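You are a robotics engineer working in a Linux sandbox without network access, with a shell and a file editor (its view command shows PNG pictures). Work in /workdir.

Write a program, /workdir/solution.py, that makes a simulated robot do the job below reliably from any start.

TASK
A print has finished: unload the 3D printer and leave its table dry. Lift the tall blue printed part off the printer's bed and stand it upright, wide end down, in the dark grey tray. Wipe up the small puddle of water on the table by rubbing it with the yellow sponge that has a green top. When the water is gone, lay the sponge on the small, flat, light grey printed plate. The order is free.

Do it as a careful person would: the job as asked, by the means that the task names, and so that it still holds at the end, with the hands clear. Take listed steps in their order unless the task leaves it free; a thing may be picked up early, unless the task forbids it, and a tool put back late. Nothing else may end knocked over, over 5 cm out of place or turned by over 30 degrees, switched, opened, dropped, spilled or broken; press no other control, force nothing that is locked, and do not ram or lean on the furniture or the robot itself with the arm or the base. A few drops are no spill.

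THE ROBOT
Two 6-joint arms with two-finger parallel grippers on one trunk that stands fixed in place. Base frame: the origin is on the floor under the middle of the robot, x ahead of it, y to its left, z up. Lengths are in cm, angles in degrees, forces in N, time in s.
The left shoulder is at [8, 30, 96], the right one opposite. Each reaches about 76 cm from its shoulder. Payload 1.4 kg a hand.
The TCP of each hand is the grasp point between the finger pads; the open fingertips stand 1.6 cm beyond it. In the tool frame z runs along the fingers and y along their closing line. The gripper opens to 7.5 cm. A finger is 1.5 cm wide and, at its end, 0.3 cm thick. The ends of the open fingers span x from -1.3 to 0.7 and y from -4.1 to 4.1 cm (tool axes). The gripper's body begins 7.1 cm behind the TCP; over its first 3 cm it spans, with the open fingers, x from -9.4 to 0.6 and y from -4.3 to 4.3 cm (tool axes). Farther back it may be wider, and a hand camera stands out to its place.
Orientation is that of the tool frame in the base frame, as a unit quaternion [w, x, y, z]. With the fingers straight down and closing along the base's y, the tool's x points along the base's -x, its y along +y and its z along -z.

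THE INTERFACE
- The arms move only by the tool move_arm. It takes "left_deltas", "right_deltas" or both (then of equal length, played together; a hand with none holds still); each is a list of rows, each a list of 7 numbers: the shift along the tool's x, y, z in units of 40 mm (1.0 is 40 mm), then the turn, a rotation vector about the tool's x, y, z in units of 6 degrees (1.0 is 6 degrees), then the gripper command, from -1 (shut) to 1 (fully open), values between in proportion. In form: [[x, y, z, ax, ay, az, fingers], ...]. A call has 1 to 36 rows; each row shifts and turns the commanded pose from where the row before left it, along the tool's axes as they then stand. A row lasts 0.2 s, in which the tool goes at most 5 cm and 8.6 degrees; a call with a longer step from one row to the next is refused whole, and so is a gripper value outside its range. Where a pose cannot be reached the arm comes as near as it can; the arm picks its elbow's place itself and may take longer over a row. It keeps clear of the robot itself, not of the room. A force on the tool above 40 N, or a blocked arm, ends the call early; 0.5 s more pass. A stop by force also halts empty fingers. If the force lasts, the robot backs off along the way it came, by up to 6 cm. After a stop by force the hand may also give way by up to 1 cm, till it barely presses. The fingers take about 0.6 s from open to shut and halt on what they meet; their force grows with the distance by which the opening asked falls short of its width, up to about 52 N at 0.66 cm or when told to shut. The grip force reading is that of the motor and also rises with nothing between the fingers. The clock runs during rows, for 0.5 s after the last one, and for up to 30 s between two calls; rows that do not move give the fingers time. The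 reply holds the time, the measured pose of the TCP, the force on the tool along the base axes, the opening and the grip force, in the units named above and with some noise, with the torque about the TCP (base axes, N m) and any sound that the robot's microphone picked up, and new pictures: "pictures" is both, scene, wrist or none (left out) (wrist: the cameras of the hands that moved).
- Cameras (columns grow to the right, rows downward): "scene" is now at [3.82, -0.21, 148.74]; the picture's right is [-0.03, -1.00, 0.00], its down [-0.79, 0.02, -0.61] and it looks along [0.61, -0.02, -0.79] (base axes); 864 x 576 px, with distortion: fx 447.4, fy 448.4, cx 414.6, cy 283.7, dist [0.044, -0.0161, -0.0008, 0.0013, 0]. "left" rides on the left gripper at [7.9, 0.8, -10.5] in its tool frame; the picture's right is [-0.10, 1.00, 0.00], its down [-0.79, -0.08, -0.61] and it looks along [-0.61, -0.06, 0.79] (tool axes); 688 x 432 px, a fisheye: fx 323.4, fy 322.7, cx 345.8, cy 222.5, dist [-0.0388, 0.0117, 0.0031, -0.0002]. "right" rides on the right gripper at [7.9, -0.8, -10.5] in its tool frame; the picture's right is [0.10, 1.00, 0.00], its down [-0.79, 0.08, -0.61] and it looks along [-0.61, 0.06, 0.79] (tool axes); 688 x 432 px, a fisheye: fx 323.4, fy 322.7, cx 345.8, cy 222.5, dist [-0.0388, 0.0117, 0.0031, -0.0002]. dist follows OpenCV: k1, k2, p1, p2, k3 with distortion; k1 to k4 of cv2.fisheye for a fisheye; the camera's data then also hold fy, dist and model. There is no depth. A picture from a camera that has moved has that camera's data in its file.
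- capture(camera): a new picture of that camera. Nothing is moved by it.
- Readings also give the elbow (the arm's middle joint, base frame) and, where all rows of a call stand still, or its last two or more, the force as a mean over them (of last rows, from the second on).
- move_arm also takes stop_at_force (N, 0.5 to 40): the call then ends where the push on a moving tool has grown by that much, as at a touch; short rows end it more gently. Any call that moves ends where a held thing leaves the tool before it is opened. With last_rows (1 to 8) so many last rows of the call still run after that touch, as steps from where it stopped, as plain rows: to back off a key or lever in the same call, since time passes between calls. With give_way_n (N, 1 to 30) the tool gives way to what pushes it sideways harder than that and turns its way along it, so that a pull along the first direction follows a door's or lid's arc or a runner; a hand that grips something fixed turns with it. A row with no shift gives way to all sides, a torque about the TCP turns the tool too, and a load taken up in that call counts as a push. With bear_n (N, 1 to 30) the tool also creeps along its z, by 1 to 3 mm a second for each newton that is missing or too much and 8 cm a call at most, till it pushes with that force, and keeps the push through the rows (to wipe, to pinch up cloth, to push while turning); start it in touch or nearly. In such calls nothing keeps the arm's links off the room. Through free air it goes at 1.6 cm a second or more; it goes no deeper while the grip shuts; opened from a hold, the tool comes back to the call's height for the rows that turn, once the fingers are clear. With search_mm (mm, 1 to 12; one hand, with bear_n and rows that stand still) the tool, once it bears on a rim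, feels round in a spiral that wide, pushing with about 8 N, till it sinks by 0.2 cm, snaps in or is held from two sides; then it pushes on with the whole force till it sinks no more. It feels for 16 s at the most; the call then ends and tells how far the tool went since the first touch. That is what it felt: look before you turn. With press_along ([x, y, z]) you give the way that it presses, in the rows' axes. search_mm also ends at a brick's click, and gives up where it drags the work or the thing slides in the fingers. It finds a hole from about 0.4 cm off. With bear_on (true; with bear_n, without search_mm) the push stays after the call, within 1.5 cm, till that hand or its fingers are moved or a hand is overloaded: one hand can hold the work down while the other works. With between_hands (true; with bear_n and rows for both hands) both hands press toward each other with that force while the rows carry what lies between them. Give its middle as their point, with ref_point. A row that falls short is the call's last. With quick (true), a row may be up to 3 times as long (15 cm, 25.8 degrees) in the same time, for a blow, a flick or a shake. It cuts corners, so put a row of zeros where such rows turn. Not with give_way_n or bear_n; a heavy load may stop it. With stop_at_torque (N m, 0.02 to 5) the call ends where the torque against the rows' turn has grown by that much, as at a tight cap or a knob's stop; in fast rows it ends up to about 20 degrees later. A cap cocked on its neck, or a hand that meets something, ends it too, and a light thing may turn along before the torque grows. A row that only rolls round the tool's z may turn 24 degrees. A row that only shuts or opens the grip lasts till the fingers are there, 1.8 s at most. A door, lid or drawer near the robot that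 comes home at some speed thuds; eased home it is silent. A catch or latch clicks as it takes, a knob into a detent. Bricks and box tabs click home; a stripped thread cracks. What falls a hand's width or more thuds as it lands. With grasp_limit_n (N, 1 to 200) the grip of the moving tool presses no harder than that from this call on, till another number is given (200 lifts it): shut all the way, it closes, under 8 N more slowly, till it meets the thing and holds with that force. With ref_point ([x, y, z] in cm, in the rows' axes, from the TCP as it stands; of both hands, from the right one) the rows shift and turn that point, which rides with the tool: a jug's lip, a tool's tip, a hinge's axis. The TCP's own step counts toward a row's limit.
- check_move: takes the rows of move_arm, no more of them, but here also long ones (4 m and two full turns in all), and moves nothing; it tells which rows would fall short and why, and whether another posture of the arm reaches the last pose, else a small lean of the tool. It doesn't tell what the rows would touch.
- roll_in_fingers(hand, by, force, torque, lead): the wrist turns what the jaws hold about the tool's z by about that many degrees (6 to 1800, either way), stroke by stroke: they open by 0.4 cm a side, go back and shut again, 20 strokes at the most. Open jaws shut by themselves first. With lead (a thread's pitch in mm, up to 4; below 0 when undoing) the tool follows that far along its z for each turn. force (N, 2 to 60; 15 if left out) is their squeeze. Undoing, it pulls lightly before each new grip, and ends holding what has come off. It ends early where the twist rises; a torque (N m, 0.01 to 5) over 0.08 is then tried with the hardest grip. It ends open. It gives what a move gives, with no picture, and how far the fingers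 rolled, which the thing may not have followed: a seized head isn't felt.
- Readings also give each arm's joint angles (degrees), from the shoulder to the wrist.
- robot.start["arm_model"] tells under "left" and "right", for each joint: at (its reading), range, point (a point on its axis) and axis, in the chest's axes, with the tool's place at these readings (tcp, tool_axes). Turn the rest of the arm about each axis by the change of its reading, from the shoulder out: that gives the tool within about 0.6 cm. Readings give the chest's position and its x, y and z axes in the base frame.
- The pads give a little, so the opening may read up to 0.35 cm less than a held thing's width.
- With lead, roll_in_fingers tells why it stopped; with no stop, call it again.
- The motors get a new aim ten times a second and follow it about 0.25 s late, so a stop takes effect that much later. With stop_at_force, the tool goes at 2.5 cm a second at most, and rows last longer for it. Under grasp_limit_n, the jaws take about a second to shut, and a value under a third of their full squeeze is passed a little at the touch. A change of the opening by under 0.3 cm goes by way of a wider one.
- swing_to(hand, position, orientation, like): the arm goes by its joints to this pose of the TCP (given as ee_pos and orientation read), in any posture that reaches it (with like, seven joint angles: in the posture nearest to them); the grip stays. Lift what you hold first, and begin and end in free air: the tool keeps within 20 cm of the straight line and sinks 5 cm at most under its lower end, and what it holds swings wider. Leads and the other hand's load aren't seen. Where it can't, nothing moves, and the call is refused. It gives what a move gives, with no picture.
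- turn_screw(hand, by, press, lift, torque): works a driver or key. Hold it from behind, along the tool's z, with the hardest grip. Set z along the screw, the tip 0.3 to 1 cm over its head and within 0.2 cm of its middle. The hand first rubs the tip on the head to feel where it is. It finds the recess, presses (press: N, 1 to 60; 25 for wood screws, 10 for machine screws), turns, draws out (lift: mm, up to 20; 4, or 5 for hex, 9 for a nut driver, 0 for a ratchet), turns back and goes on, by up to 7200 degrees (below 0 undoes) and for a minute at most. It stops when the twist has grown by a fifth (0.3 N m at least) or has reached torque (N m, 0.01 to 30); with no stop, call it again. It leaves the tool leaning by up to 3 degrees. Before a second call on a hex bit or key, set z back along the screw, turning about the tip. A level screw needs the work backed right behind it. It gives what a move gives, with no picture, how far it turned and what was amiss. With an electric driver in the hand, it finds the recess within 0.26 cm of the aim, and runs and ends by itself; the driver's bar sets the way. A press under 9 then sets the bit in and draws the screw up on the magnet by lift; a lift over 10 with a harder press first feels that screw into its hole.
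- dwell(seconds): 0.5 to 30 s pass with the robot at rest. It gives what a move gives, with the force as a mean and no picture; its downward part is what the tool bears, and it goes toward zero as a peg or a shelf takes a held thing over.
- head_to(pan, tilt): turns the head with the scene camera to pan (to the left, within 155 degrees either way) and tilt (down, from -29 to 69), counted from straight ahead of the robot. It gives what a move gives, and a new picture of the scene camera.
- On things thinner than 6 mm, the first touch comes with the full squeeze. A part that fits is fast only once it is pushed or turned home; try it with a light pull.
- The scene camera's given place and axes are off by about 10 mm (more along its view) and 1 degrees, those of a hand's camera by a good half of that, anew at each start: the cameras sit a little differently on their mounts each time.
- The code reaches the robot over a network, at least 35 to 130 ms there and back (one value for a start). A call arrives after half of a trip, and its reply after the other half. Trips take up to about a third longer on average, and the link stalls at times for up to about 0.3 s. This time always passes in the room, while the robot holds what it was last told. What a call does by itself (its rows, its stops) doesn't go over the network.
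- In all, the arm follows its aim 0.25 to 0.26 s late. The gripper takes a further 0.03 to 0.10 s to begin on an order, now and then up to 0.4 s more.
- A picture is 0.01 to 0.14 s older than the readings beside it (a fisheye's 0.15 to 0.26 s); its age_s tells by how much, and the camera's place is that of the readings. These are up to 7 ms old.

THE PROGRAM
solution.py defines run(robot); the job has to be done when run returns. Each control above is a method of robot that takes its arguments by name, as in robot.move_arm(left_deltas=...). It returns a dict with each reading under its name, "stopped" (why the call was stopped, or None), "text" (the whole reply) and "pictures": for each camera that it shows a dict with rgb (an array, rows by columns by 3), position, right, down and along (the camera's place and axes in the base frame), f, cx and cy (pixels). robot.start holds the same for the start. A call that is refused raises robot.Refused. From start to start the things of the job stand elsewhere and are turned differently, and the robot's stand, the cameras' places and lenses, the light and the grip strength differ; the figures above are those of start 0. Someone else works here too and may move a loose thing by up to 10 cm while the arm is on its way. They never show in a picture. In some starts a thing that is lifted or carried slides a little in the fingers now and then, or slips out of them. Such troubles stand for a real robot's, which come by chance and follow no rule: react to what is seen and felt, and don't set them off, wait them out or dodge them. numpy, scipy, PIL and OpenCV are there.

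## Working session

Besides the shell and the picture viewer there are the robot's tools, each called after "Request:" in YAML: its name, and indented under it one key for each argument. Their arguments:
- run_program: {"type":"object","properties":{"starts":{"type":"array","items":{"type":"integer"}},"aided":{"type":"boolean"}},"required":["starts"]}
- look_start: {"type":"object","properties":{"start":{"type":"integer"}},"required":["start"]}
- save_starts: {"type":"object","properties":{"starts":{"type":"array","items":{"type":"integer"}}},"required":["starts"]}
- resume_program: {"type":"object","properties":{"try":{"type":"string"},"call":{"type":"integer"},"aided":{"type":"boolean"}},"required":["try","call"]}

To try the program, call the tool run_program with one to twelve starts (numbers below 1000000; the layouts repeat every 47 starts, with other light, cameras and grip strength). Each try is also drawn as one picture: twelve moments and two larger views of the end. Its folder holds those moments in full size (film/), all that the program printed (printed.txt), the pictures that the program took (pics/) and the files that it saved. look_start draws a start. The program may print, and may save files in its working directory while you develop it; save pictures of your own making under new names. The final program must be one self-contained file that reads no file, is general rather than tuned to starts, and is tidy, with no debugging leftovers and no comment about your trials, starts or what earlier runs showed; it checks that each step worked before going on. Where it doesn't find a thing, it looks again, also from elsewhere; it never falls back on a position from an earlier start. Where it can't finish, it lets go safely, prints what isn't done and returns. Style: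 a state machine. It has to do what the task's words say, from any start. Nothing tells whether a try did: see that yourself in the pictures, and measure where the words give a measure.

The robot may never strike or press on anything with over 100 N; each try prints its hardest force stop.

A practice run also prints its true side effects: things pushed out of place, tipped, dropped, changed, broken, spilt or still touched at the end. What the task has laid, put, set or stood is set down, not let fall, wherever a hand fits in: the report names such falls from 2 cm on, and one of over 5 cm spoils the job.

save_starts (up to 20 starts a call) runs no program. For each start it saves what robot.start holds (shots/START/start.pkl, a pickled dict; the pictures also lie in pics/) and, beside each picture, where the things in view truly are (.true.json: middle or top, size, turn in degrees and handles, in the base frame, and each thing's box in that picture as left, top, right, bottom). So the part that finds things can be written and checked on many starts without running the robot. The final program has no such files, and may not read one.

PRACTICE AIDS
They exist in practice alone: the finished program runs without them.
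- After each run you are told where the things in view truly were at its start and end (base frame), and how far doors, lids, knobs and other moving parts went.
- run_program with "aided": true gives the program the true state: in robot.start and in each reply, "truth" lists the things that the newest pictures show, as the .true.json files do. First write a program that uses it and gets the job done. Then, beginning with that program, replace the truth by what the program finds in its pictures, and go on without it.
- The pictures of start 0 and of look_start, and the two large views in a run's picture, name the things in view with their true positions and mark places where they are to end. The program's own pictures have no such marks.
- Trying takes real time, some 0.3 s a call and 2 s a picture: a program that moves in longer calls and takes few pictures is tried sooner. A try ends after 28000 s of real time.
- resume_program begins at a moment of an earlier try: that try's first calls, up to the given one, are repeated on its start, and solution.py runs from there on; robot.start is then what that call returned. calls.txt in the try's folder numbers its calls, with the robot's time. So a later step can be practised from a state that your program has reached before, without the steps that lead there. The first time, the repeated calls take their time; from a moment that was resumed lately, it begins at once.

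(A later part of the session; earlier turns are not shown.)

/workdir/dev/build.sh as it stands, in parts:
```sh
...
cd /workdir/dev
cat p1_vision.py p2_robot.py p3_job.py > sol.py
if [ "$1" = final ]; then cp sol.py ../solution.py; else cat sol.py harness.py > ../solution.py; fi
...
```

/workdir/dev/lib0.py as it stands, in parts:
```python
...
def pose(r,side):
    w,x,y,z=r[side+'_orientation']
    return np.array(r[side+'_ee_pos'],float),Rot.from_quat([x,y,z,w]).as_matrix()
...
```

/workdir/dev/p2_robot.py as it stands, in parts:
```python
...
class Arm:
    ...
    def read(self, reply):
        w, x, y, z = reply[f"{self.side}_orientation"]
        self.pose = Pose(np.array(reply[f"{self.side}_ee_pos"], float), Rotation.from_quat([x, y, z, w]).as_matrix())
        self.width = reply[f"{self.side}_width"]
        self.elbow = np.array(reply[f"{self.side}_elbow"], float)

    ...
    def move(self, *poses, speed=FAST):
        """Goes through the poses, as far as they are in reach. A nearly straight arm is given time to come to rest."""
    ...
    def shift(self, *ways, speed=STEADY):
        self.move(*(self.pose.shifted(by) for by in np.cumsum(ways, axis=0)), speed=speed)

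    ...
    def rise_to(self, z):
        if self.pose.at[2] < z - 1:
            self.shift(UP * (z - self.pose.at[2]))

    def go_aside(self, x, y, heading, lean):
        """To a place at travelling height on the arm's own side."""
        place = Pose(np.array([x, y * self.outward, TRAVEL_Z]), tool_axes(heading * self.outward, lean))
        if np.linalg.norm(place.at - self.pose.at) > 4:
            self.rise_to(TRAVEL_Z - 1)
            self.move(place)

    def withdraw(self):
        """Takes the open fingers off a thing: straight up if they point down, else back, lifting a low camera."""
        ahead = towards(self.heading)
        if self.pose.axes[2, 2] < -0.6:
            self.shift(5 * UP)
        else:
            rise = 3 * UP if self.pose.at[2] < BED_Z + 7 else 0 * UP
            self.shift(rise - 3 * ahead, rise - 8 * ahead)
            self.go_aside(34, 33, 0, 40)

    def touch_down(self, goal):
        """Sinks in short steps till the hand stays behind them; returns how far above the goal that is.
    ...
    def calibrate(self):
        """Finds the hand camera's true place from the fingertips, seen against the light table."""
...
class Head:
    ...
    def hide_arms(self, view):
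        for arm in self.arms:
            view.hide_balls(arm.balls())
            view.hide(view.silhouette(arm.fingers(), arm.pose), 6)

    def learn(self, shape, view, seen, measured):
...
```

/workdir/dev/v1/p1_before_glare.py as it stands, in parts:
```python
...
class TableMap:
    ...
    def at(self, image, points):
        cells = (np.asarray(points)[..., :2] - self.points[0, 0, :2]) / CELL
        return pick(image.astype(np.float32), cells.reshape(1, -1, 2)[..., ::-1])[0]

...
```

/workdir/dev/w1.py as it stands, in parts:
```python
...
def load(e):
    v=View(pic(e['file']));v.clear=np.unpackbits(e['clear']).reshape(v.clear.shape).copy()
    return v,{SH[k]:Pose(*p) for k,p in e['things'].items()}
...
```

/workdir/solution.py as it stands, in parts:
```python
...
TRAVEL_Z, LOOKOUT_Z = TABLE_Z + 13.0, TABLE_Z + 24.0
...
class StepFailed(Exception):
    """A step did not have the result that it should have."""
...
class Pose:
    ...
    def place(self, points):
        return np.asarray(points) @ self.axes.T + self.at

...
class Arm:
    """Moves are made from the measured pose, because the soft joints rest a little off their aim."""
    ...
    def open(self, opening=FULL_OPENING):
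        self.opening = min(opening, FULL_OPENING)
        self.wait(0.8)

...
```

```bash
cd /workdir && for d in runs/038_start337830 runs/052_start524467; do echo == $d; head -8 $d/calls.txt | tr '\n' ';'; echo; head -5 $d/printed.txt | cut -c1-200; for f in $(ls $d/pics/0*_left.json | head -4); do python3 -c "import json;j=json.load(open('$f'));print('$f',j['position'])"; done; done
cp dev/final_v6.py solution.py && cat >> solution.py <<'E'


def run(robot):
    arm = Arm(robot, "left")

    def rows(way, n=6, spin=(0, 0, 0)):
        return [[*map(float, np.array(way) @ arm.pose.axes / n / 4), *map(float, np.array(spin) @ arm.pose.axes / n / 6), 1.0]] * n
    for way in ((0, 0, 15), (0, 0, 3), (3, 0, 15), (6, 0, 15), (3, 0, 0), (3, 0, 3), (-3, 0, 10), (0, 6, 6), (0, 10, 0), (0, -6, 6), (0, 0, -3)):
        print(way, robot.check_move(left_deltas=rows(way))["text"])
    print(robot.move_arm(left_deltas=rows((0, 0, 15), 9))["text"])
E
```

```text
== runs/038_start337830
1 0.8 s move_arm;2 1.5 s move_arm;3 2.3 s move_arm;4 3.0 s move_arm;5 3.8 s move_arm;6 4.6 s move_arm;7 5.3 s move_arm;8 6.1 s move_arm;
The job is done.
runs/038_start337830/pics/000_left.json [11.57, 34.04, 90.8]
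runs/038_start337830/pics/003_left.json [11.58, 34.03, 90.82]
runs/038_start337830/pics/006_left.json [11.58, 34.03, 90.82]
runs/038_start337830/pics/010_left.json [11.59, 34.04, 90.83]
== runs/052_start524467
1 0.8 s move_arm;2 1.6 s move_arm;3 2.4 s move_arm;4 3.2 s move_arm;5 4.0 s move_arm;6 4.8 s move_arm;7 5.6 s move_arm;8 6.4 s move_arm;
The job is done.
runs/052_start524467/pics/000_left.json [11.57, 34.07, 90.78]
runs/052_start524467/pics/003_left.json [11.58, 34.06, 90.8]
runs/052_start524467/pics/006_left.json [11.58, 34.06, 90.8]
runs/052_start524467/pics/010_left.json [11.59, 34.06, 90.83]
```

Request:
resume_program:
  try: "065_start944506"
  call: 1

```text
start 944506: the program ran to its end; ended at 2 s after 12 calls; force stops 0; side effects: sponge is still touched; sponge was laid on the spill, not wiped over it; picture: runs/068_start944506/film.png
truly, at the start (base frame, cm): blue printed part middle [81.0, 28.9, 105.8], turned -90.0 degrees; finished parts tray middle [61.4, 14.6, 91.4], turned 71.0 degrees; sponge middle [41.0, -19.1, 91.6]; grey printed plate middle [39.8, 10.2, 90.7], turned -165.0 degrees; scrap tub middle [68.0, -32.0, 93.5], turned -90.0 degrees; hex key middle [65.0, 39.0, 90.2], turned -78.0 degrees; pliers middle [47.2, 64.9, 90.8], turned -90.0 degrees
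truly, at the end (base frame, cm): blue printed part middle [81.0, 28.9, 105.8], turned -90.0 degrees; finished parts tray middle [61.4, 14.6, 91.4], turned 71.0 degrees; sponge middle [41.0, -19.1, 91.6]; grey printed plate middle [39.8, 10.2, 90.7], turned -165.0 degrees; scrap tub middle [68.0, -32.0, 93.5], turned -90.0 degrees; hex key middle [65.0, 39.0, 90.2], turned -78.0 degrees; pliers middle [47.2, 64.9, 90.8], turned -90.0 degrees
ot's body; short by 0.4 cm and 0.0 degrees; no clear posture reaches the last pose from here; it does with the tool turned by [-11.0, 4.0, -9.0] degrees about the base axes)
(3, 0, 15) left hand would fall short: row 1, 2, 3, 4, 5, 6 (row 1: the arm would meet the robot's body; short by 2.6 cm and 0.0 degrees; another posture of the arm reaches the last pose)
(6, 0, 15) left hand would fall short: row 1, 2, 3, 4, 5, 6 (row 1: the arm would meet the robot's body; short by 2.7 cm and 0.0 degrees; another posture of the arm reaches the last pose)
(3, 0, 0) every row is in reach
(3, 0, 3) left hand would fall short: row 1, 2, 3, 4, 5, 6 (row 1: the arm would meet the robot's body; short by 0.6 cm and 0.0 degrees; another posture of the arm reaches the last pose)
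(-3, 0, 10) left hand would fall short: row 1, 2, 3, 4, 5, 6 (row 1: the arm would meet the robot's body; short by 1.8 cm and 0.0 degrees; another posture of the arm reaches the last pose)
(0, 6, 6) every row is in reach
(0, 10, 0) every row is in reach
(0, -6, 6) left hand would fall short: row 1, 2, 3, 4, 5, 6 (row 1: the arm would meet the robot's body; short by 1.4 cm and 0.0 degrees; no clear posture reaches the last pose from here; it does with the tool turned by [3.0, 14.0, 3.0] degrees about the base axes)
(0, 0, -3) left hand would fall short: row 1, 2, 3, 4, 5, 6 (row 1: the arm would meet the robot's body; short by 0.3 cm and 0.0 degrees; no clear posture reaches the last pose from here; it does with the tool turned by [-11.0, 4.0, -9.0] degrees about the base axes)
time: 2.3
left_ee_pos: [24.02, 31.31, 87.34]
left_orientation: [0.331, 0.125, 0.934, 0.052]
left_wrist_force: [-0.9, 0.4, -1.2]
left_wrist_torque: [-0.02, -0.02, 0.0]
left_width: 7.49
left_gripper_force: 0.0
left_joint angles: [0.6, -51.9, 0.0, 163.9, 28.9, 91.2, -15.2]
left_elbow: [-12.79, 30.19, 112.31]
left hand out of reach, approached as far as the arm can: row 1 (row 1: the arm would meet the robot's body; short by 1.6 cm and 0.0 degrees)
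right_ee_pos: [30.8, -29.98, 88.54]
right_orientation: [0.005, -0.004, 1.0, -0.001]
right_wrist_force: [-0.3, -0.1, -0.7]
right_wrist_torque: [-0.02, -0.01, -0.02]
right_width: 7.49
right_gripper_force: 0.0
right_joint angles: [0.2, 7.8, 0.0, 118.2, 53.4, 90.1, -0.3]
right_elbow: [11.61, -29.99, 122.21]
left joints allow a turn about the tool's z of: [70.0, 0.0]
chest position: [0.01, -0.01, 96.01]
chest axes: [[1.0, 0.0, 0.0], [0.0, 1.0, 0.0], [0.0, 0.0, 1.0]]
head pan, tilt: [2.6, 47.1]
```

```bash
cd /workdir && cp dev/final_v6.py solution.py && echo "final restored"
```

```text
final restored
```

```bash
cd /workdir/dev && cat build.sh && grep -n "go_aside\|rise_to" p2_robot.py p3_job.py && python3 - <<'E'
s=open('p2_robot.py').read()
old='''            self.rise_to(TRAVEL_Z - 1)
            self.move(place)

'''
new='''            self.rise_to(TRAVEL_Z - 1)
            self.move(place)
        if np.linalg.norm(place.at - self.pose.at) > 6:
            raise StepFailed(f"the {self.side} hand did not get to its side of the table")

    def unfold(self):
        """Raises a hand that hangs low: straight up, or slanting outward where the robot's body is in the way."""
        for aside in (0.0, 15.0, 25.0):
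            if self.pose.at[2] < TRAVEL_Z - 4:
                self.shift([0.0, aside * self.outward, TRAVEL_Z - 1 - self.pose.at[2]])
        if self.pose.at[2] < TRAVEL_Z - 4:
            raise StepFailed(f"the {self.side} hand did not get up above the table")

'''
assert s.count(old)==1
open('p2_robot.py','w').write(s.replace(old,new))
s=open('p3_job.py').read()
old='''        for arm in self.arms:
            arm.calibrate()
'''
new='''        for arm in self.arms:
            arm.unfold()
            arm.calibrate()
'''
assert s.count(old)==1
open('p3_job.py','w').write(s.replace(old,new))
E
bash build.sh; cd /workdir; diff dev/final_v6.py solution.py; for s in 337830 944506 470041 705041; do echo -n "$s:$((s%47)) "; done
```

```text
#!/bin/bash
cd /workdir/dev
cat p1_vision.py p2_robot.py p3_job.py > sol.py
if [ "$1" = final ]; then cp sol.py ../solution.py; else cat sol.py harness.py > ../solution.py; fi
python3 -c "import sol" && wc -l ../solution.py
p2_robot.py:142:    def rise_to(self, z):
p2_robot.py:146:    def go_aside(self, x, y, heading, lean):
p2_robot.py:150:            self.rise_to(TRAVEL_Z - 1)
p2_robot.py:161:            self.go_aside(34, 33, 0, 40)
p2_robot.py:209:            self.go_aside(x, y, 0, 12)
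p3_job.py:402:            arm.go_aside(21, 56, 60, 20)
p3_job.py:430:        arm.go_aside(34, 33, 0, 40)
p3_job.py:530:        arm.go_aside(34, 33, 0, 40)
p3_job.py:660:        arm.go_aside(43, 42, 15, lean_of(self.held.axes[:, 2]))
p3_job.py:731:        arm.rise_to(goal.at[2] + HOVER)
1776 ../solution.py
820a821,830
>         if np.linalg.norm(place.at - self.pose.at) > 6:
>             raise StepFailed(f"the {self.side} hand did not get to its side of the table")
> 
>     def unfold(self):
>         """Raises a hand that hangs low: straight up, or slanting outward where the robot's body is in the way."""
>         for aside in (0.0, 15.0, 25.0):
>             if self.pose.at[2] < TRAVEL_Z - 4:
>                 self.shift([0.0, aside * self.outward, TRAVEL_Z - 1 - self.pose.at[2]])
>         if self.pose.at[2] < TRAVEL_Z - 4:
>             raise StepFailed(f"the {self.side} hand did not get up above the table")
1309a1320
>             arm.unfold()
1654a1666,1776
> 
> 
> # ======== development harness (not part of the final program)
> import pickle as _pickle, time as _time, traceback as _tb, contextlib as _cl
> np.set_printoptions(precision=2, suppress=True, linewidth=200)
> _LOG = []
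> _STATE = ['']
> _TRUTH = {}
> _NAMES = {"blue part": 'blue printed part', "foot of the blue part": 'blue printed part', "tray": 'finished parts tray', "sponge": 'sponge', "plate": 'grey printed plate'}
> 
> 
> class _Proxy:
>     def __init__(s, robot):
>         s._r = robot; s.start = robot.start; s.Refused = robot.Refused; s.n = 0
>         _LOG.append(('start', robot.start))
> 
>     def __getattr__(s, name):
>         f = getattr(s._r, name)
> 
>         def call(**kw):
>             r = f(**kw); s.n += 1
>             for t in r.get('truth') or []:
>                 o = _TRUTH.get(t['name'])
>                 mine = {'blue printed part': ("FETCH_PART", "LIFT_PART", "SET_PART", "PUT_DOWN", "PICK_UP_PART", "TURN_PART"), 'sponge': ('GRASP_SPONGE', 'CHECK_WATER', 'WIPE', 'LAY_SPONGE')}.get(t['name'], ())
>                 if o and t['name'] in _NAMES.values() and 'centre' in t and np.linalg.norm(np.subtract(t['centre'], o['centre'])) > 1.5 and not (o['st'] in mine and (t['name'] != 'sponge' or o['st'] != 'GRASP_SPONGE' or o['centre'][2] > 94 or t['centre'][2] > 94)) and not (_STATE[0] in mine and t['centre'][2] > 94):
>                     print(f"MOVED {t['name']} {o['centre']} -> {t['centre']} yaw {o.get('yaw')} -> {t.get('yaw')} at #{s.n}")
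>                 _TRUTH[t['name']] = {**t, 'st': _STATE[0]}
>             q = dict(r); q['pictures'] = {c: {**p, 'rgb': cv2.imencode('.png', np.ascontiguousarray(p['rgb']))[1]} for c, p in (r.get('pictures') or {}).items()}
>             q['kw'] = kw; q['call'] = name
>             _LOG.append((_STATE[0], q))
>             side = 'left' if 'left_deltas' in kw else 'right' if 'right_deltas' in kw else None
>             if side:
>                 w, x, y, z = r[side + '_orientation']; R = Rotation.from_quat([x, y, z, w]).as_matrix()
>                 d = np.array(kw[side + '_deltas'])
>                 print(f"  #{s.n} t={r['time']} {side[0]} n={len(d)} d={np.linalg.norm(d[:, :3].sum(0)) * 4:.1f} at={np.array(r[side + '_ee_pos'])} hd={bearing(R[:, 1]) - 90:.0f} lean={lean_of(R[2]):.1f} w={r[side + '_width']} F={r[side + '_wrist_force']} {'PIC' if q['pictures'] else ''} {r['stopped'] or ''}" + (' | ' + ' '.join(l for l in r['text'].split('\n') if 'sound' in l.lower() or 'heard' in l.lower()) if 'sound' in r['text'].lower() or 'heard' in r['text'].lower() else ''))
>             else:
>                 print(f"  #{s.n} t={r.get('time')} {name} {kw}")
>             return r
>         return call
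> 
> 
> def _wrap():
>     g = globals()
>     bf = g['best_fit']
> 
>     def best_fit_logged(view, shape, colour, guesses, *a, **k):
>         p = bf(view, shape, colour, guesses, *a, **k)
>         t = _TRUTH.get(_NAMES[shape.name])
>         tt = f" truth {t['centre']} {t.get('yaw', '')} {t.get('tilt', '')}" if t else ''
>         if p is None: print(f"    fit {shape.name} {'hand' if view.fisheye else 'head'}: NONE of {len(guesses)}{tt}")
>         else:
>             sc = agreement(view, shape, colour, p)
>             print(f"    fit {shape.name} {'hand' if view.fisheye else 'head'}: mid {p.place([0, 0, shape.size[2] / 2])} yaw {p.yaw:.0f} tilt {rotvec(swing(UP, p.axes[:, 2]))[:2].round(1)} agr {sc[0]:.2f}/{sc[1]:.2f}{tt}")
>         _LOG[-1][1].setdefault('fits', []).append((shape.name, view.fisheye, None if p is None else (p.at, p.axes), (view.pose.at, view.pose.axes), np.packbits(view.clear), [(q.at, q.axes) for q in guesses]))
>         return p
>     g['best_fit'] = best_fit_logged
>     td = Arm.touch_down
> 
>     def td_logged(self, z):
>         print('    touch_down to', z.at)
>         d = td(self, z); print(f'    touch {d:.2f} above expected, height_error {self.height_error:.2f}'); return d
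>     Arm.touch_down = td_logged
>     lg = Arm.let_go
> 
>     def lg_logged(self):
>         if _TRUTH and self.side == 'left':
>             self.wait(0.2, pictures='wrist'); t = _TRUTH['blue printed part']
>             print('    release', t['centre'], t.get('tilt'), 'hand', self.pose.at, 'hd', round(self.heading))
>         lg(self)
>     Arm.let_go = lg_logged
>     for st in State:
>         if hasattr(Job, st.name.lower()):
>             def mk(f, n):
>                 def h(self):
>                     _STATE[0] = n; print('==', n)
>                     out = f(self)
>                     if n == 'PREPARE': print('    corr', [a.pose.axes.T @ a.look().given.axes @ a.camera_correction.at for a in self.arms] if 0 else [a.camera_correction.at for a in self.arms])
>                     if n in ('SURVEY', 'CHECK_WATER'): print('    water', None if self.water is None else (self.water.mean(0), len(self.water) * CELL ** 2), self.undone if n == 'SURVEY' else '', 'headcorr', self.head.correction.at, rotvec(self.head.correction.axes))
>                     if self.held is not None and n not in ('SURVEY', 'RECOVER'): print(f'    held at {self.held.at} lean {lean_of(self.held.axes[:, 2]):.1f}')
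>                     return out
>                 return h
>             setattr(Job, st.name.lower(), mk(getattr(Job, st.name.lower()), st.name))
> 
> 
> _wrap()
> _run = run
> 
> 
> def run(robot):
>     try:
>         with open('trace.txt', 'w') as f, _cl.redirect_stdout(f):
>             _run(_Proxy(robot))
>     except Exception:
>         _tb.print_exc(); print(_tb.format_exc())
>     finally:
>         _pickle.dump(_LOG, open('log.pkl', 'wb'))
>         if _TRUTH:
>             for a, b in (('blue printed part', 'finished parts tray'), ('sponge', 'grey printed plate')):
>                 if a in _TRUTH and b in _TRUTH:
>                     print(a[:6], Pose.upright(_TRUTH[b]['centre'], _TRUTH[b]['yaw']).local(_TRUTH[a]['centre']).round(1), _TRUTH[a].get('tilt', ''), end='; ')
>         lines = open('trace.txt').read().split('\n')
>         print(' '.join(l[3:] if l.startswith('==') else '\n' + l + '\n' for l in lines if l and not l.startswith(' ')).replace('PREPARE SURVEY APPROACH_PART GRASP_PART LIFT_PART SET_PART SURVEY', 'part-ok').replace('GRASP_SPONGE CHECK_WATER WIPE CHECK_WATER LAY_SPONGE SURVEY', 'sponge-ok'))
> 
> 
> _lk = Arm.wait
> def _wait_logged(self, seconds, **o):
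>     r = _lk(self, seconds, **o)
>     if _STATE[0] in ("PICK_UP_PART", "TURN_PART") and o.get('pictures') and 'blue printed part' in _TRUTH:
>         t = _TRUTH['blue printed part']; print('    part', t['centre'], t.get('yaw'), t.get('tilt'), 'gf', r[self.side + '_gripper_force'])
>     return r
> Arm.wait = _wait_logged
337830:41 944506:41 470041:41 705041:41 
```

Request:
run_program:
  starts: [944506,470041,470001]

```text
start 944506: the program ran to its end; ended at 198 s after 120 calls; force stops 0; side effects: none; picture: runs/069_start944506/film.png
truly, at the start (base frame, cm): blue printed part middle [81.0, 28.9, 105.8], turned -90.0 degrees; finished parts tray middle [61.4, 14.6, 91.4], turned 71.0 degrees; sponge middle [41.0, -19.1, 91.6]; grey printed plate middle [39.8, 10.2, 90.7], turned -165.0 degrees; scrap tub middle [68.0, -32.0, 93.5], turned -90.0 degrees; hex key middle [65.0, 39.0, 90.2], turned -78.0 degrees; pliers middle [47.2, 64.9, 90.8], turned -90.0 degrees
truly, at the end (base frame, cm): blue printed part middle [61.6, 15.0, 97.3], turned -108.0 degrees; finished parts tray middle [61.4, 14.6, 91.4], turned 71.0 degrees; sponge middle [39.8, 9.8, 93.0]; grey printed plate middle [39.8, 10.2, 90.7], turned -165.0 degrees; pliers middle [47.2, 64.9, 90.8], turned -90.0 degrees; bed cleaner spray trigger middle [65.5, -61.7, 108.0], turned to -0.0 degrees (shut 0.0, open 20.0)
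truly, parts that move: bed cleaner spray trigger turns from 0 (shut) to 20 (open) degrees: -0 at the start, -0 to -0 on the way, -0 at the end; print bed slides from 0 (shut) to 170 (open) mm: 170 at the start, 170 to 170 on the way, 170 at the end; print key slides from 0 (shut) to 3 (open) mm: -0 at the start, -0 to -0 on the way, -0 at the end; heat key slides from 0 (shut) to 3 (open) mm: -0 at the start, -0 to -0 on the way, -0 at the end; bed key slides from 0 (shut) to 3 (open) mm: -0 at the start, -0 to -0 on the way, -0 at the end; head cable chain slides from 0 (shut) to 55 (open) mm: 0 at the start, 0 to 0 on the way, 0 at the end; printer power switch turns from -14 (shut) to 14 (open) degrees: 14 at the start, 14 to 14 on the way, 14 at the end; stop key slides from 0 (shut) to 3 (open) mm: -0 at the start, -0 to -0 on the way, -0 at the end
part-ok sponge-ok 
The job is done.

start 470041: the program ran to its end; ended at 203 s after 123 calls; force stops 0; side effects: none; picture: runs/069_start470041/film.png
truly, at the start (base frame, cm): blue printed part middle [81.0, 28.9, 105.8], turned -90.0 degrees; finished parts tray middle [61.4, 14.6, 91.4], turned 71.0 degrees; sponge middle [41.5, -19.3, 91.6]; grey printed plate middle [39.8, 10.2, 90.7], turned -165.0 degrees; scrap tub middle [68.0, -32.0, 93.5], turned -90.0 degrees; hex key middle [65.0, 39.0, 90.2], turned -78.0 degrees; pliers middle [47.2, 64.9, 90.8], turned -90.0 degrees
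truly, at the end (base frame, cm): blue printed part middle [61.9, 14.9, 97.3], turned -111.0 degrees; finished parts tray middle [61.4, 14.6, 91.4], turned 71.0 degrees; sponge middle [40.0, 10.1, 93.0]; grey printed plate middle [39.8, 10.2, 90.7], turned -165.0 degrees; pliers middle [47.2, 64.9, 90.8], turned -90.0 degrees
truly, parts that move: bed cleaner spray trigger turns from 0 (shut) to 20 (open) degrees: -0 at the start, -0 to -0 on the way, -0 at the end; print bed slides from 0 (shut) to 170 (open) mm: 170 at the start, 170 to 170 on the way, 170 at the end; print key slides from 0 (shut) to 3 (open) mm: -0 at the start, -0 to -0 on the way, -0 at the end; head cable chain slides from 0 (shut) to 55 (open) mm: 0 at the start, 0 to 0 on the way, 0 at the end; heat key slides from 0 (shut) to 3 (open) mm: -0 at the start, -0 to -0 on the way, -0 at the end; bed key slides from 0 (shut) to 3 (open) mm: -0 at the start, -0 to -0 on the way, -0 at the end; printer power switch turns from -14 (shut) to 14 (open) degrees: 14 at the start, 14 to 14 on the way, 14 at the end; stop key slides from 0 (shut) to 3 (open) mm: -0 at the start, -0 to -0 on the way, -0 at the end
part-ok sponge-ok 
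The job is done.

start 470001: the program ran to its end; ended at 255 s after 139 calls; force stops 0; side effects: none; picture: runs/069_start470001/film.png
truly, at the start (base frame, cm): blue printed part middle [81.0, 28.9, 105.8], turned -90.0 degrees; finished parts tray middle [62.5, 18.6, 91.4], turned 62.0 degrees; sponge middle [47.6, -24.7, 91.6]; grey printed plate middle [40.7, -4.8, 90.7], turned 125.0 degrees; hex key middle [65.0, 39.0, 90.2], turned -78.0 degrees; scrap tub middle [68.0, -32.0, 93.5], turned -90.0 degrees; pliers middle [47.2, 64.9, 90.8], turned -90.0 degrees
truly, at the end (base frame, cm): blue printed part middle [62.7, 18.5, 97.3], turned -111.0 degrees; finished parts tray middle [62.5, 18.6, 91.4], turned 62.0 degrees; sponge middle [40.4, -4.4, 93.0]; grey printed plate middle [40.7, -4.8, 90.7], turned 125.0 degrees; pliers middle [47.2, 64.9, 90.8], turned -90.0 degrees; bed cleaner spray trigger middle [65.5, -61.7, 108.0], turned to -0.0 degrees (shut 0.0, open 20.0)
truly, parts that move: bed cleaner spray trigger turns from 0 (shut) to 20 (open) degrees: -0 at the start, -0 to -0 on the way, -0 at the end; stop key slides from 0 (shut) to 3 (open) mm: -0 at the start, -0 to -0 on the way, -0 at the end; print key slides from 0 (shut) to 3 (open) mm: -0 at the start, -0 to -0 on the way, -0 at the end; feed key slides from 0 (shut) to 3 (open) mm: -0 at the start, -0 to -0 on the way, -0 at the end; heat key slides from 0 (shut) to 3 (open) mm: -0 at the start, -0 to -0 on the way, -0 at the end; print bed slides from 0 (shut) to 170 (open) mm: 170 at the start, 170 to 170 on the way, 170 at the end; head cable chain slides from 0 (shut) to 55 (open) mm: 0 at the start, 0 to 0 on the way, 0 at the end; bed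 key slides from 0 (shut) to 3 (open) mm: -0 at the start, -0 to -0 on the way, -0 at the end
part-ok sponge-ok 
The job is done.
```

```bash
cd /workdir; for d in $(ls -d runs/* | tail -3); do echo "=== $d"; f=$(find $d -name trace.txt); sed -n 1,26p $f | cut -c1-170; done
```

```text
=== runs/069_start470001
== PREPARE
  #1 t=2.2 l n=8 d=13.5 at=[ 30.69  30.06 101.9 ] hd=-1 lean=0.2 w=7.5 F=[-2.8, -0.4, -3.2]  
  #2 t=2.9 l n=1 d=0.0 at=[ 30.7   30.08 101.9 ] hd=-1 lean=0.2 w=7.5 F=[-2.0, -0.6, -2.0] PIC 
  #3 t=4.4 l n=4 d=10.1 at=[ 29.12  40.06 103.29] hd=0 lean=11.5 w=7.5 F=[3.9, 1.0, 3.5]  
  #4 t=5.2 l n=1 d=0.0 at=[ 29.11  40.08 103.28] hd=0 lean=11.5 w=7.5 F=[2.3, 0.0, 2.4] PIC 
  #5 t=7.4 r n=8 d=13.6 at=[ 30.33 -30.16 101.65] hd=0 lean=-0.3 w=7.5 F=[-0.9, -0.6, -3.4]  
  #6 t=8.2 r n=1 d=0.0 at=[ 30.34 -30.16 101.65] hd=0 lean=-0.3 w=7.5 F=[-0.9, -1.2, -1.7] PIC 
  #7 t=9.7 r n=4 d=10.0 at=[ 29.12 -40.32 103.29] hd=-0 lean=11.6 w=7.5 F=[1.2, 0.5, -0.4]  
  #8 t=10.5 r n=1 d=0.0 at=[ 29.11 -40.33 103.3 ] hd=-0 lean=11.6 w=7.5 F=[2.8, -1.5, 1.0] PIC 
    corr [array([ 0.45, -0.66,  0.99]), array([ 0.23, -0.47, -0.21])]
== SURVEY
  #9 t=12.9 l n=9 d=17.1 at=[ 20.85  55.59 102.64] hd=59 lean=19.7 w=7.5 F=[-0.1, -0.2, -0.3]  
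  #10 t=15.3 r n=9 d=16.9 at=[ 21.09 -55.47 102.95] hd=-59 lean=20.2 w=7.5 F=[1.8, -0.7, 2.3]  
  #11 t=16.4 head_to {'pan': 0, 'tilt': 47}
    fit blue part head: mid [ 79.92  29.63 105.8 ] yaw -0 tilt [-0. -0.] agr 0.84/1.00
    fit blue part head: NONE of 15
    fit sponge head: mid [ 47.32 -24.37  91.6 ] yaw 27 tilt [-0. -0.] agr 0.83/1.00
    fit tray head: mid [61.91 19.33 91.4 ] yaw 62 tilt [-0.  0.] agr 0.91/1.00
    fit plate head: NONE of 2
    fit plate head: NONE of 0
  #12 t=18.8 head_to {'pan': -22, 'tilt': 52}
    fit blue part head: mid [ 80.23  30.03 105.8 ] yaw -0 tilt [ 0. -0.] agr 0.86/1.00
    fit blue part head: NONE of 15
    fit sponge head: mid [ 47.49 -23.89  91.6 ] yaw 26 tilt [-0. -0.] agr 0.85/1.00
    fit tray head: mid [62.22 19.83 91.4 ] yaw 62 tilt [-0.  0.] agr 0.91/1.00
    fit plate head: NONE of 2
=== runs/069_start470041
== PREPARE
  #1 t=0.8 l n=9 d=14.7 at=[24.01 31.32 87.35] hd=-12 lean=38.0 w=7.5 F=[-1.0, -1.6, -1.3]  
  #2 t=3.8 l n=12 d=21.0 at=[ 24.03  46.14 101.81] hd=-12 lean=37.6 w=7.5 F=[0.8, -4.0, -3.1]  
  #3 t=5.5 l n=6 d=17.2 at=[ 29.92  30.16 103.25] hd=-0 lean=12.5 w=7.5 F=[-1.8, 0.6, -0.1]  
  #4 t=6.3 l n=1 d=0.0 at=[ 29.93  30.15 103.25] hd=-0 lean=12.5 w=7.5 F=[-2.0, 0.9, -2.2] PIC 
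  #5 t=7.7 l n=4 d=9.9 at=[ 28.84  40.   103.05] hd=0 lean=11.8 w=7.5 F=[-2.7, -3.7, -4.8]  
  #6 t=8.4 l n=1 d=0.0 at=[ 28.86  40.02 103.09] hd=0 lean=11.8 w=7.5 F=[-1.7, -2.1, -2.7] PIC 
  #7 t=10.7 r n=8 d=13.5 at=[ 30.76 -29.94 101.85] hd=0 lean=0.5 w=7.5 F=[-3.4, 0.4, -3.0]  
  #8 t=11.4 r n=1 d=0.0 at=[ 30.78 -29.93 101.85] hd=0 lean=0.6 w=7.5 F=[-2.4, -0.1, -1.9] PIC 
  #9 t=12.8 r n=4 d=10.3 at=[ 28.9  -40.05 103.05] hd=-0 lean=11.3 w=7.5 F=[1.9, -0.6, 1.0]  
  #10 t=13.6 r n=1 d=0.0 at=[ 28.9  -40.06 103.04] hd=-0 lean=11.3 w=7.5 F=[2.3, -1.0, 1.4] PIC 
    corr [array([ 0.08, -0.28, -0.43]), array([ 0.21, -0.35,  0.3 ])]
== SURVEY
  #11 t=16.0 l n=9 d=17.0 at=[ 21.08  55.55 102.88] hd=59 lean=19.5 w=7.5 F=[-1.4, -4.4, -3.8]  
  #12 t=18.4 r n=9 d=17.0 at=[ 21.12 -55.69 102.9 ] hd=-59 lean=20.0 w=7.5 F=[-1.4, 1.7, -2.2]  
  #13 t=19.5 head_to {'pan': 0, 'tilt': 47}
    fit blue part head: mid [ 79.45  28.18 105.8 ] yaw 0 tilt [0. 0.] agr 0.73/1.00
    fit blue part head: NONE of 30
    fit sponge head: mid [ 40.11 -18.26  91.6 ] yaw 49 tilt [-0.  0.] agr 0.93/1.00
    fit tray head: mid [60.88 14.95 91.4 ] yaw 70 tilt [-0.  0.] agr 0.84/1.00
    fit plate head: mid [39.14 10.78 90.7 ] yaw 14 tilt [-0.  0.] agr 0.92/1.00
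    water (array([ 55.18, -14.07,  90.  ]), 22.8125) ['the blue part does not stand in the tray', 'the table is still wet', 'the sponge does not lie on the plate'] headco
== APPROACH_PART
  #14 t=23.9 l n=9 d=24.9 at=[ 34.33  33.58 103.01] hd=1 lean=40.0 w=7.5 F=[-0.8, 0.7, 1.1]  
  #15 t=26.5 l n=10 d=28.5 at=[ 61.94  28.46 109.82] hd=-2 lean=87.6 w=7.5 F=[-7.1, 0.9, -2.1]  
  #16 t=27.3 l n=1 d=0.0 at=[ 61.97  28.45 109.85] hd=-2 lean=87.6 w=7.5 F=[-4.4, 1.0, -0.6] PIC 
=== runs/069_start944506
== PREPARE
  #1 t=0.8 l n=9 d=14.7 at=[24.02 31.31 87.34] hd=-12 lean=38.0 w=7.49 F=[0.1, 1.1, -0.7]  
  #2 t=3.8 l n=12 d=21.0 at=[ 23.89  46.18 101.93] hd=-11 lean=37.5 w=7.49 F=[0.3, -3.7, -3.6]  
  #3 t=5.5 l n=6 d=17.3 at=[ 29.82  29.93 102.99] hd=-1 lean=12.5 w=7.49 F=[-4.8, 1.0, -5.2]  
  #4 t=6.3 l n=1 d=0.0 at=[ 29.82  29.91 102.99] hd=-1 lean=12.5 w=7.49 F=[-2.3, 0.4, -3.4] PIC 
  #5 t=7.8 l n=4 d=10.1 at=[ 29.19  40.18 103.18] hd=0 lean=11.9 w=7.49 F=[-4.3, -2.9, -3.8]  
  #6 t=8.6 l n=1 d=0.0 at=[ 29.17  40.19 103.18] hd=0 lean=11.9 w=7.49 F=[-1.6, -2.1, -2.9] PIC 
  #7 t=10.8 r n=8 d=13.5 at=[ 30.59 -29.93 101.64] hd=0 lean=0.1 w=7.49 F=[-1.4, -0.7, -2.2]  
  #8 t=11.6 r n=1 d=0.0 at=[ 30.67 -29.93 101.7 ] hd=0 lean=0.3 w=7.49 F=[-2.9, 0.2, -2.7] PIC 
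  #9 t=13.0 r n=4 d=10.3 at=[ 29.06 -40.12 103.19] hd=-0 lean=11.8 w=7.49 F=[4.3, -1.0, 3.1]  
  #10 t=13.8 r n=1 d=0.0 at=[ 29.05 -40.12 103.19] hd=-0 lean=11.8 w=7.49 F=[3.8, -1.0, 2.6] PIC 
    corr [array([0.  , 0.25, 0.01]), array([-0.08, -0.63,  0.92])]
== SURVEY
  #11 t=16.2 l n=9 d=17.0 at=[ 20.78  55.54 102.85] hd=60 lean=19.2 w=7.49 F=[-3.1, -5.2, -3.0]  
  #12 t=18.6 r n=9 d=17.0 at=[ 20.95 -55.5  102.97] hd=-60 lean=19.9 w=7.49 F=[-1.1, 3.9, -3.2]  
  #13 t=19.7 head_to {'pan': 0, 'tilt': 47}
    fit blue part head: mid [ 77.57  27.56 105.8 ] yaw -0 tilt [-0. -0.] agr 0.71/1.00
    fit blue part head: NONE of 0
    fit sponge head: mid [ 40.02 -18.91  91.6 ] yaw 59 tilt [ 0. -0.] agr 0.92/1.00
    fit tray head: mid [60.1  14.22 91.4 ] yaw 72 tilt [-0.  0.] agr 0.82/1.00
    fit plate head: mid [38.76  9.32 90.7 ] yaw 15 tilt [-0.  0.] agr 0.89/1.00
    water (array([ 55.47, -14.86,  90.  ]), 22.1875) ['the blue part does not stand in the tray', 'the table is still wet', 'the sponge does not lie on the plate'] headco
== APPROACH_PART
  #14 t=22.8 l n=9 d=25.0 at=[ 34.33  33.68 103.2 ] hd=1 lean=40.2 w=7.49 F=[0.5, 1.7, 2.9]  
  #15 t=25.2 l n=9 d=26.8 at=[ 59.91  27.88 109.63] hd=-2 lean=87.6 w=7.49 F=[-3.9, 0.2, 0.7]  
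  #16 t=26.1 l n=1 d=0.0 at=[ 59.91  27.87 109.65] hd=-2 lean=87.6 w=7.49 F=[-2.8, 1.0, -1.0] PIC 
```

```bash
cd /workdir/dev && bash build.sh final && cp ../solution.py final_v7.py && cat > short.py <<'E'
import glob,pickle,re,collections,sys
from multiprocessing import Pool
def one(f):
    try: log=pickle.load(open(f,'rb'))
    except Exception as e: return []
    out=[]
    for i,(st,r) in enumerate(log):
        for l in r.get('text','').split('\n'):
            if 'out of reach' in l:
                side=l.split()[0];n=len(r['kw'].get(side+'_deltas',[])) if 'kw' in r else 0
                out.append((f.split('/')[3],i,st,n,r[side+'_ee_pos'],l[l.index(':')+1:][:150]))
    return out
fs=[f for f in sorted(glob.glob('/workdir/runs/*/log.pkl')) if int(f.split('/')[3][:3])>=38]
print(len(fs),'logs',collections.Counter(f.split('/')[3][:3] for f in fs))
with Pool() as P:
    for o in P.map(one,fs):
        if '337830' in str(o[:1]): print(o[0][0],len(o),{x[2] for x in o});continue
        for x in o[:6]: print(*x)
E
python3 short.py | cut -c1-260 | head -60; f=$(find /workdir/runs/069_start470001 -name trace.txt); grep -n "^==\|fit plate\|head_to" $f | cut -c1-110 | head -50
```

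```text
1665 ../solution.py
37 logs Counter({'057': 12, '058': 8, '059': 7, '041': 4, '069': 3, '050': 1, '054': 1, '056': 1})
041_start399979 82 CHECK_WATER 3 [54.51, -35.24, 101.69]  row 3 (row 3: joint 4 at its end (1 is at the shoulder); short by 0.5 cm and 0.0 degrees)
057_start1 36 LIFT_PART 8 [62.39, 23.71, 106.96]  row 8 (row 8: joint 4 at its end (1 is at the shoulder); short by 1.3 cm and 4.0 degrees)
058_start13 29 LIFT_PART 9 [58.14, 21.28, 107.07]  row 8 (row 8: joint 4 at its end (1 is at the shoulder); short by 0.7 cm and 3.0 degrees)
058_start20 35 LIFT_PART 11 [66.27, 27.25, 108.44]  row 4 (row 4: joint 4 at its end (1 is at the shoulder); short by 0.9 cm and 3.0 degrees)
058_start41 1 PREPARE 9 [24.02, 31.31, 87.35]  row 1 (row 1: the arm would meet the robot's body; short by 1.5 cm and 0.0 degrees)
058_start41 2 PREPARE 6 [24.02, 31.31, 87.35]  row 1 (row 1: the arm would meet the robot's body; short by 2.8 cm and 5.0 degrees)
058_start41 4 PREPARE 9 [24.02, 31.31, 87.36]  row 1 (row 1: the arm would meet the robot's body; short by 1.6 cm and 0.0 degrees)
058_start41 5 PREPARE 6 [24.03, 31.31, 87.36]  row 1 (row 1: the arm would meet the robot's body; short by 3.2 cm and 5.0 degrees)
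058_start41 7 PREPARE 9 [24.03, 31.31, 87.37]  row 1 (row 1: the arm would meet the robot's body; short by 1.6 cm and 0.0 degrees)
058_start41 8 PREPARE 7 [24.03, 31.31, 87.37]  row 1 (row 1: the arm would meet the robot's body; short by 2.9 cm and 4.0 degrees)
058_start7 30 LIFT_PART 11 [58.93, 19.65, 107.55]  row 8 (row 8: joint 4 at its end (1 is at the shoulder); short by 1.2 cm and 4.0 degrees)
059_start8 67 CHECK_WATER 4 [51.45, -32.58, 101.56]  row 4 (row 4: joint 4 at its end (1 is at the shoulder); short by 1.3 cm and 0.0 degrees)
069_start470041 1 PREPARE 9 [24.01, 31.32, 87.35]  row 1 (row 1: the arm would meet the robot's body; short by 1.5 cm and 0.0 degrees)
069_start944506 1 PREPARE 9 [24.02, 31.31, 87.34]  row 1 (row 1: the arm would meet the robot's body; short by 1.5 cm and 0.0 degrees)
1:== PREPARE
11:== SURVEY
14:  #11 t=16.4 head_to {'pan': 0, 'tilt': 47}
19:    fit plate head: NONE of 2
20:    fit plate head: NONE of 0
21:  #12 t=18.8 head_to {'pan': -22, 'tilt': 52}
26:    fit plate head: NONE of 2
27:    fit plate head: NONE of 0
28:  #13 t=21.4 head_to {'pan': 22, 'tilt': 42}
33:    fit plate head: NONE of 0
34:    fit plate head: NONE of 0
35:  #14 t=23.2 head_to {'pan': 0, 'tilt': 62}
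40:    fit plate head: NONE of 0
41:    fit plate head: NONE of 0
49:    fit plate hand: mid [40.75 -5.56 90.7 ] yaw 126 tilt [-0. -0.] agr 0.85/1.00
51:== APPROACH_PART
63:== GRASP_PART
70:== LIFT_PART
83:== SET_PART
86:  #40 t=75.9 head_to {'pan': 0, 'tilt': 47}
94:  #45 t=83.5 head_to {'pan': 0, 'tilt': 47}
116:== SURVEY
118:  #63 t=105.1 head_to {'pan': 0, 'tilt': 47}
123:    fit plate head: NONE of 0
124:    fit plate head: NONE of 0
125:  #64 t=108.3 head_to {'pan': -22, 'tilt': 52}
130:    fit plate head: NONE of 2
131:    fit plate head: NONE of 0
132:  #65 t=111.5 head_to {'pan': 22, 'tilt': 42}
137:    fit plate head: NONE of 0
138:    fit plate head: NONE of 0
139:  #66 t=113.8 head_to {'pan': 0, 'tilt': 62}
144:    fit plate head: NONE of 0
145:    fit plate head: NONE of 0
154:    fit plate hand: mid [40.76 -5.75 90.7 ] yaw 128 tilt [-0.  0.] agr 0.86/1.00
156:== GRASP_SPONGE
176:== CHECK_WATER
181:  #87 t=153.6 head_to {'pan': 0, 'tilt': 47}
185:    fit plate head: NONE of 0
186:    fit plate head: NONE of 0
187:  #88 t=156.1 head_to {'pan': -22, 'tilt': 52}
191:    fit plate head: NONE of 2
192:    fit plate head: NONE of 0
193:  #89 t=158.7 head_to {'pan': 22, 'tilt': 42}
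197:    fit plate head: NONE of 0
198:    fit plate head: NONE of 0
199:  #90 t=161.1 head_to {'pan': 0, 'tilt': 62}
203:    fit plate head: NONE of 0
204:    fit plate head: NONE of 0
212:    fit plate hand: mid [40.65 -5.46 90.7 ] yaw 127 tilt [-0. -0.] agr 0.86/1.00
```

```bash
cd /workdir && cmp solution.py dev/final_v7.py && diff dev/final_v6.py solution.py; for s in 705041 329041 564003 141007 893009 235013 611017 47020 752025 423031 987042 188044; do ls -d runs/*_start$s shots/$s 2>/dev/null; echo -n "$s:$((s%47)) "; done
```

```text
820a821,830
>         if np.linalg.norm(place.at - self.pose.at) > 6:
>             raise StepFailed(f"the {self.side} hand did not get to its side of the table")
> 
>     def unfold(self):
>         """Raises a hand that hangs low: straight up, or slanting outward where the robot's body is in the way."""
>         for aside in (0.0, 15.0, 25.0):
>             if self.pose.at[2] < TRAVEL_Z - 4:
>                 self.shift([0.0, aside * self.outward, TRAVEL_Z - 1 - self.pose.at[2]])
>         if self.pose.at[2] < TRAVEL_Z - 4:
>             raise StepFailed(f"the {self.side} hand did not get up above the table")
1309a1320
>             arm.unfold()
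705041:41 329041:41 564003:3 141007:7 893009:9 235013:13 611017:17 47020:20 752025:25 423031:31 987042:42 188044:44 
```

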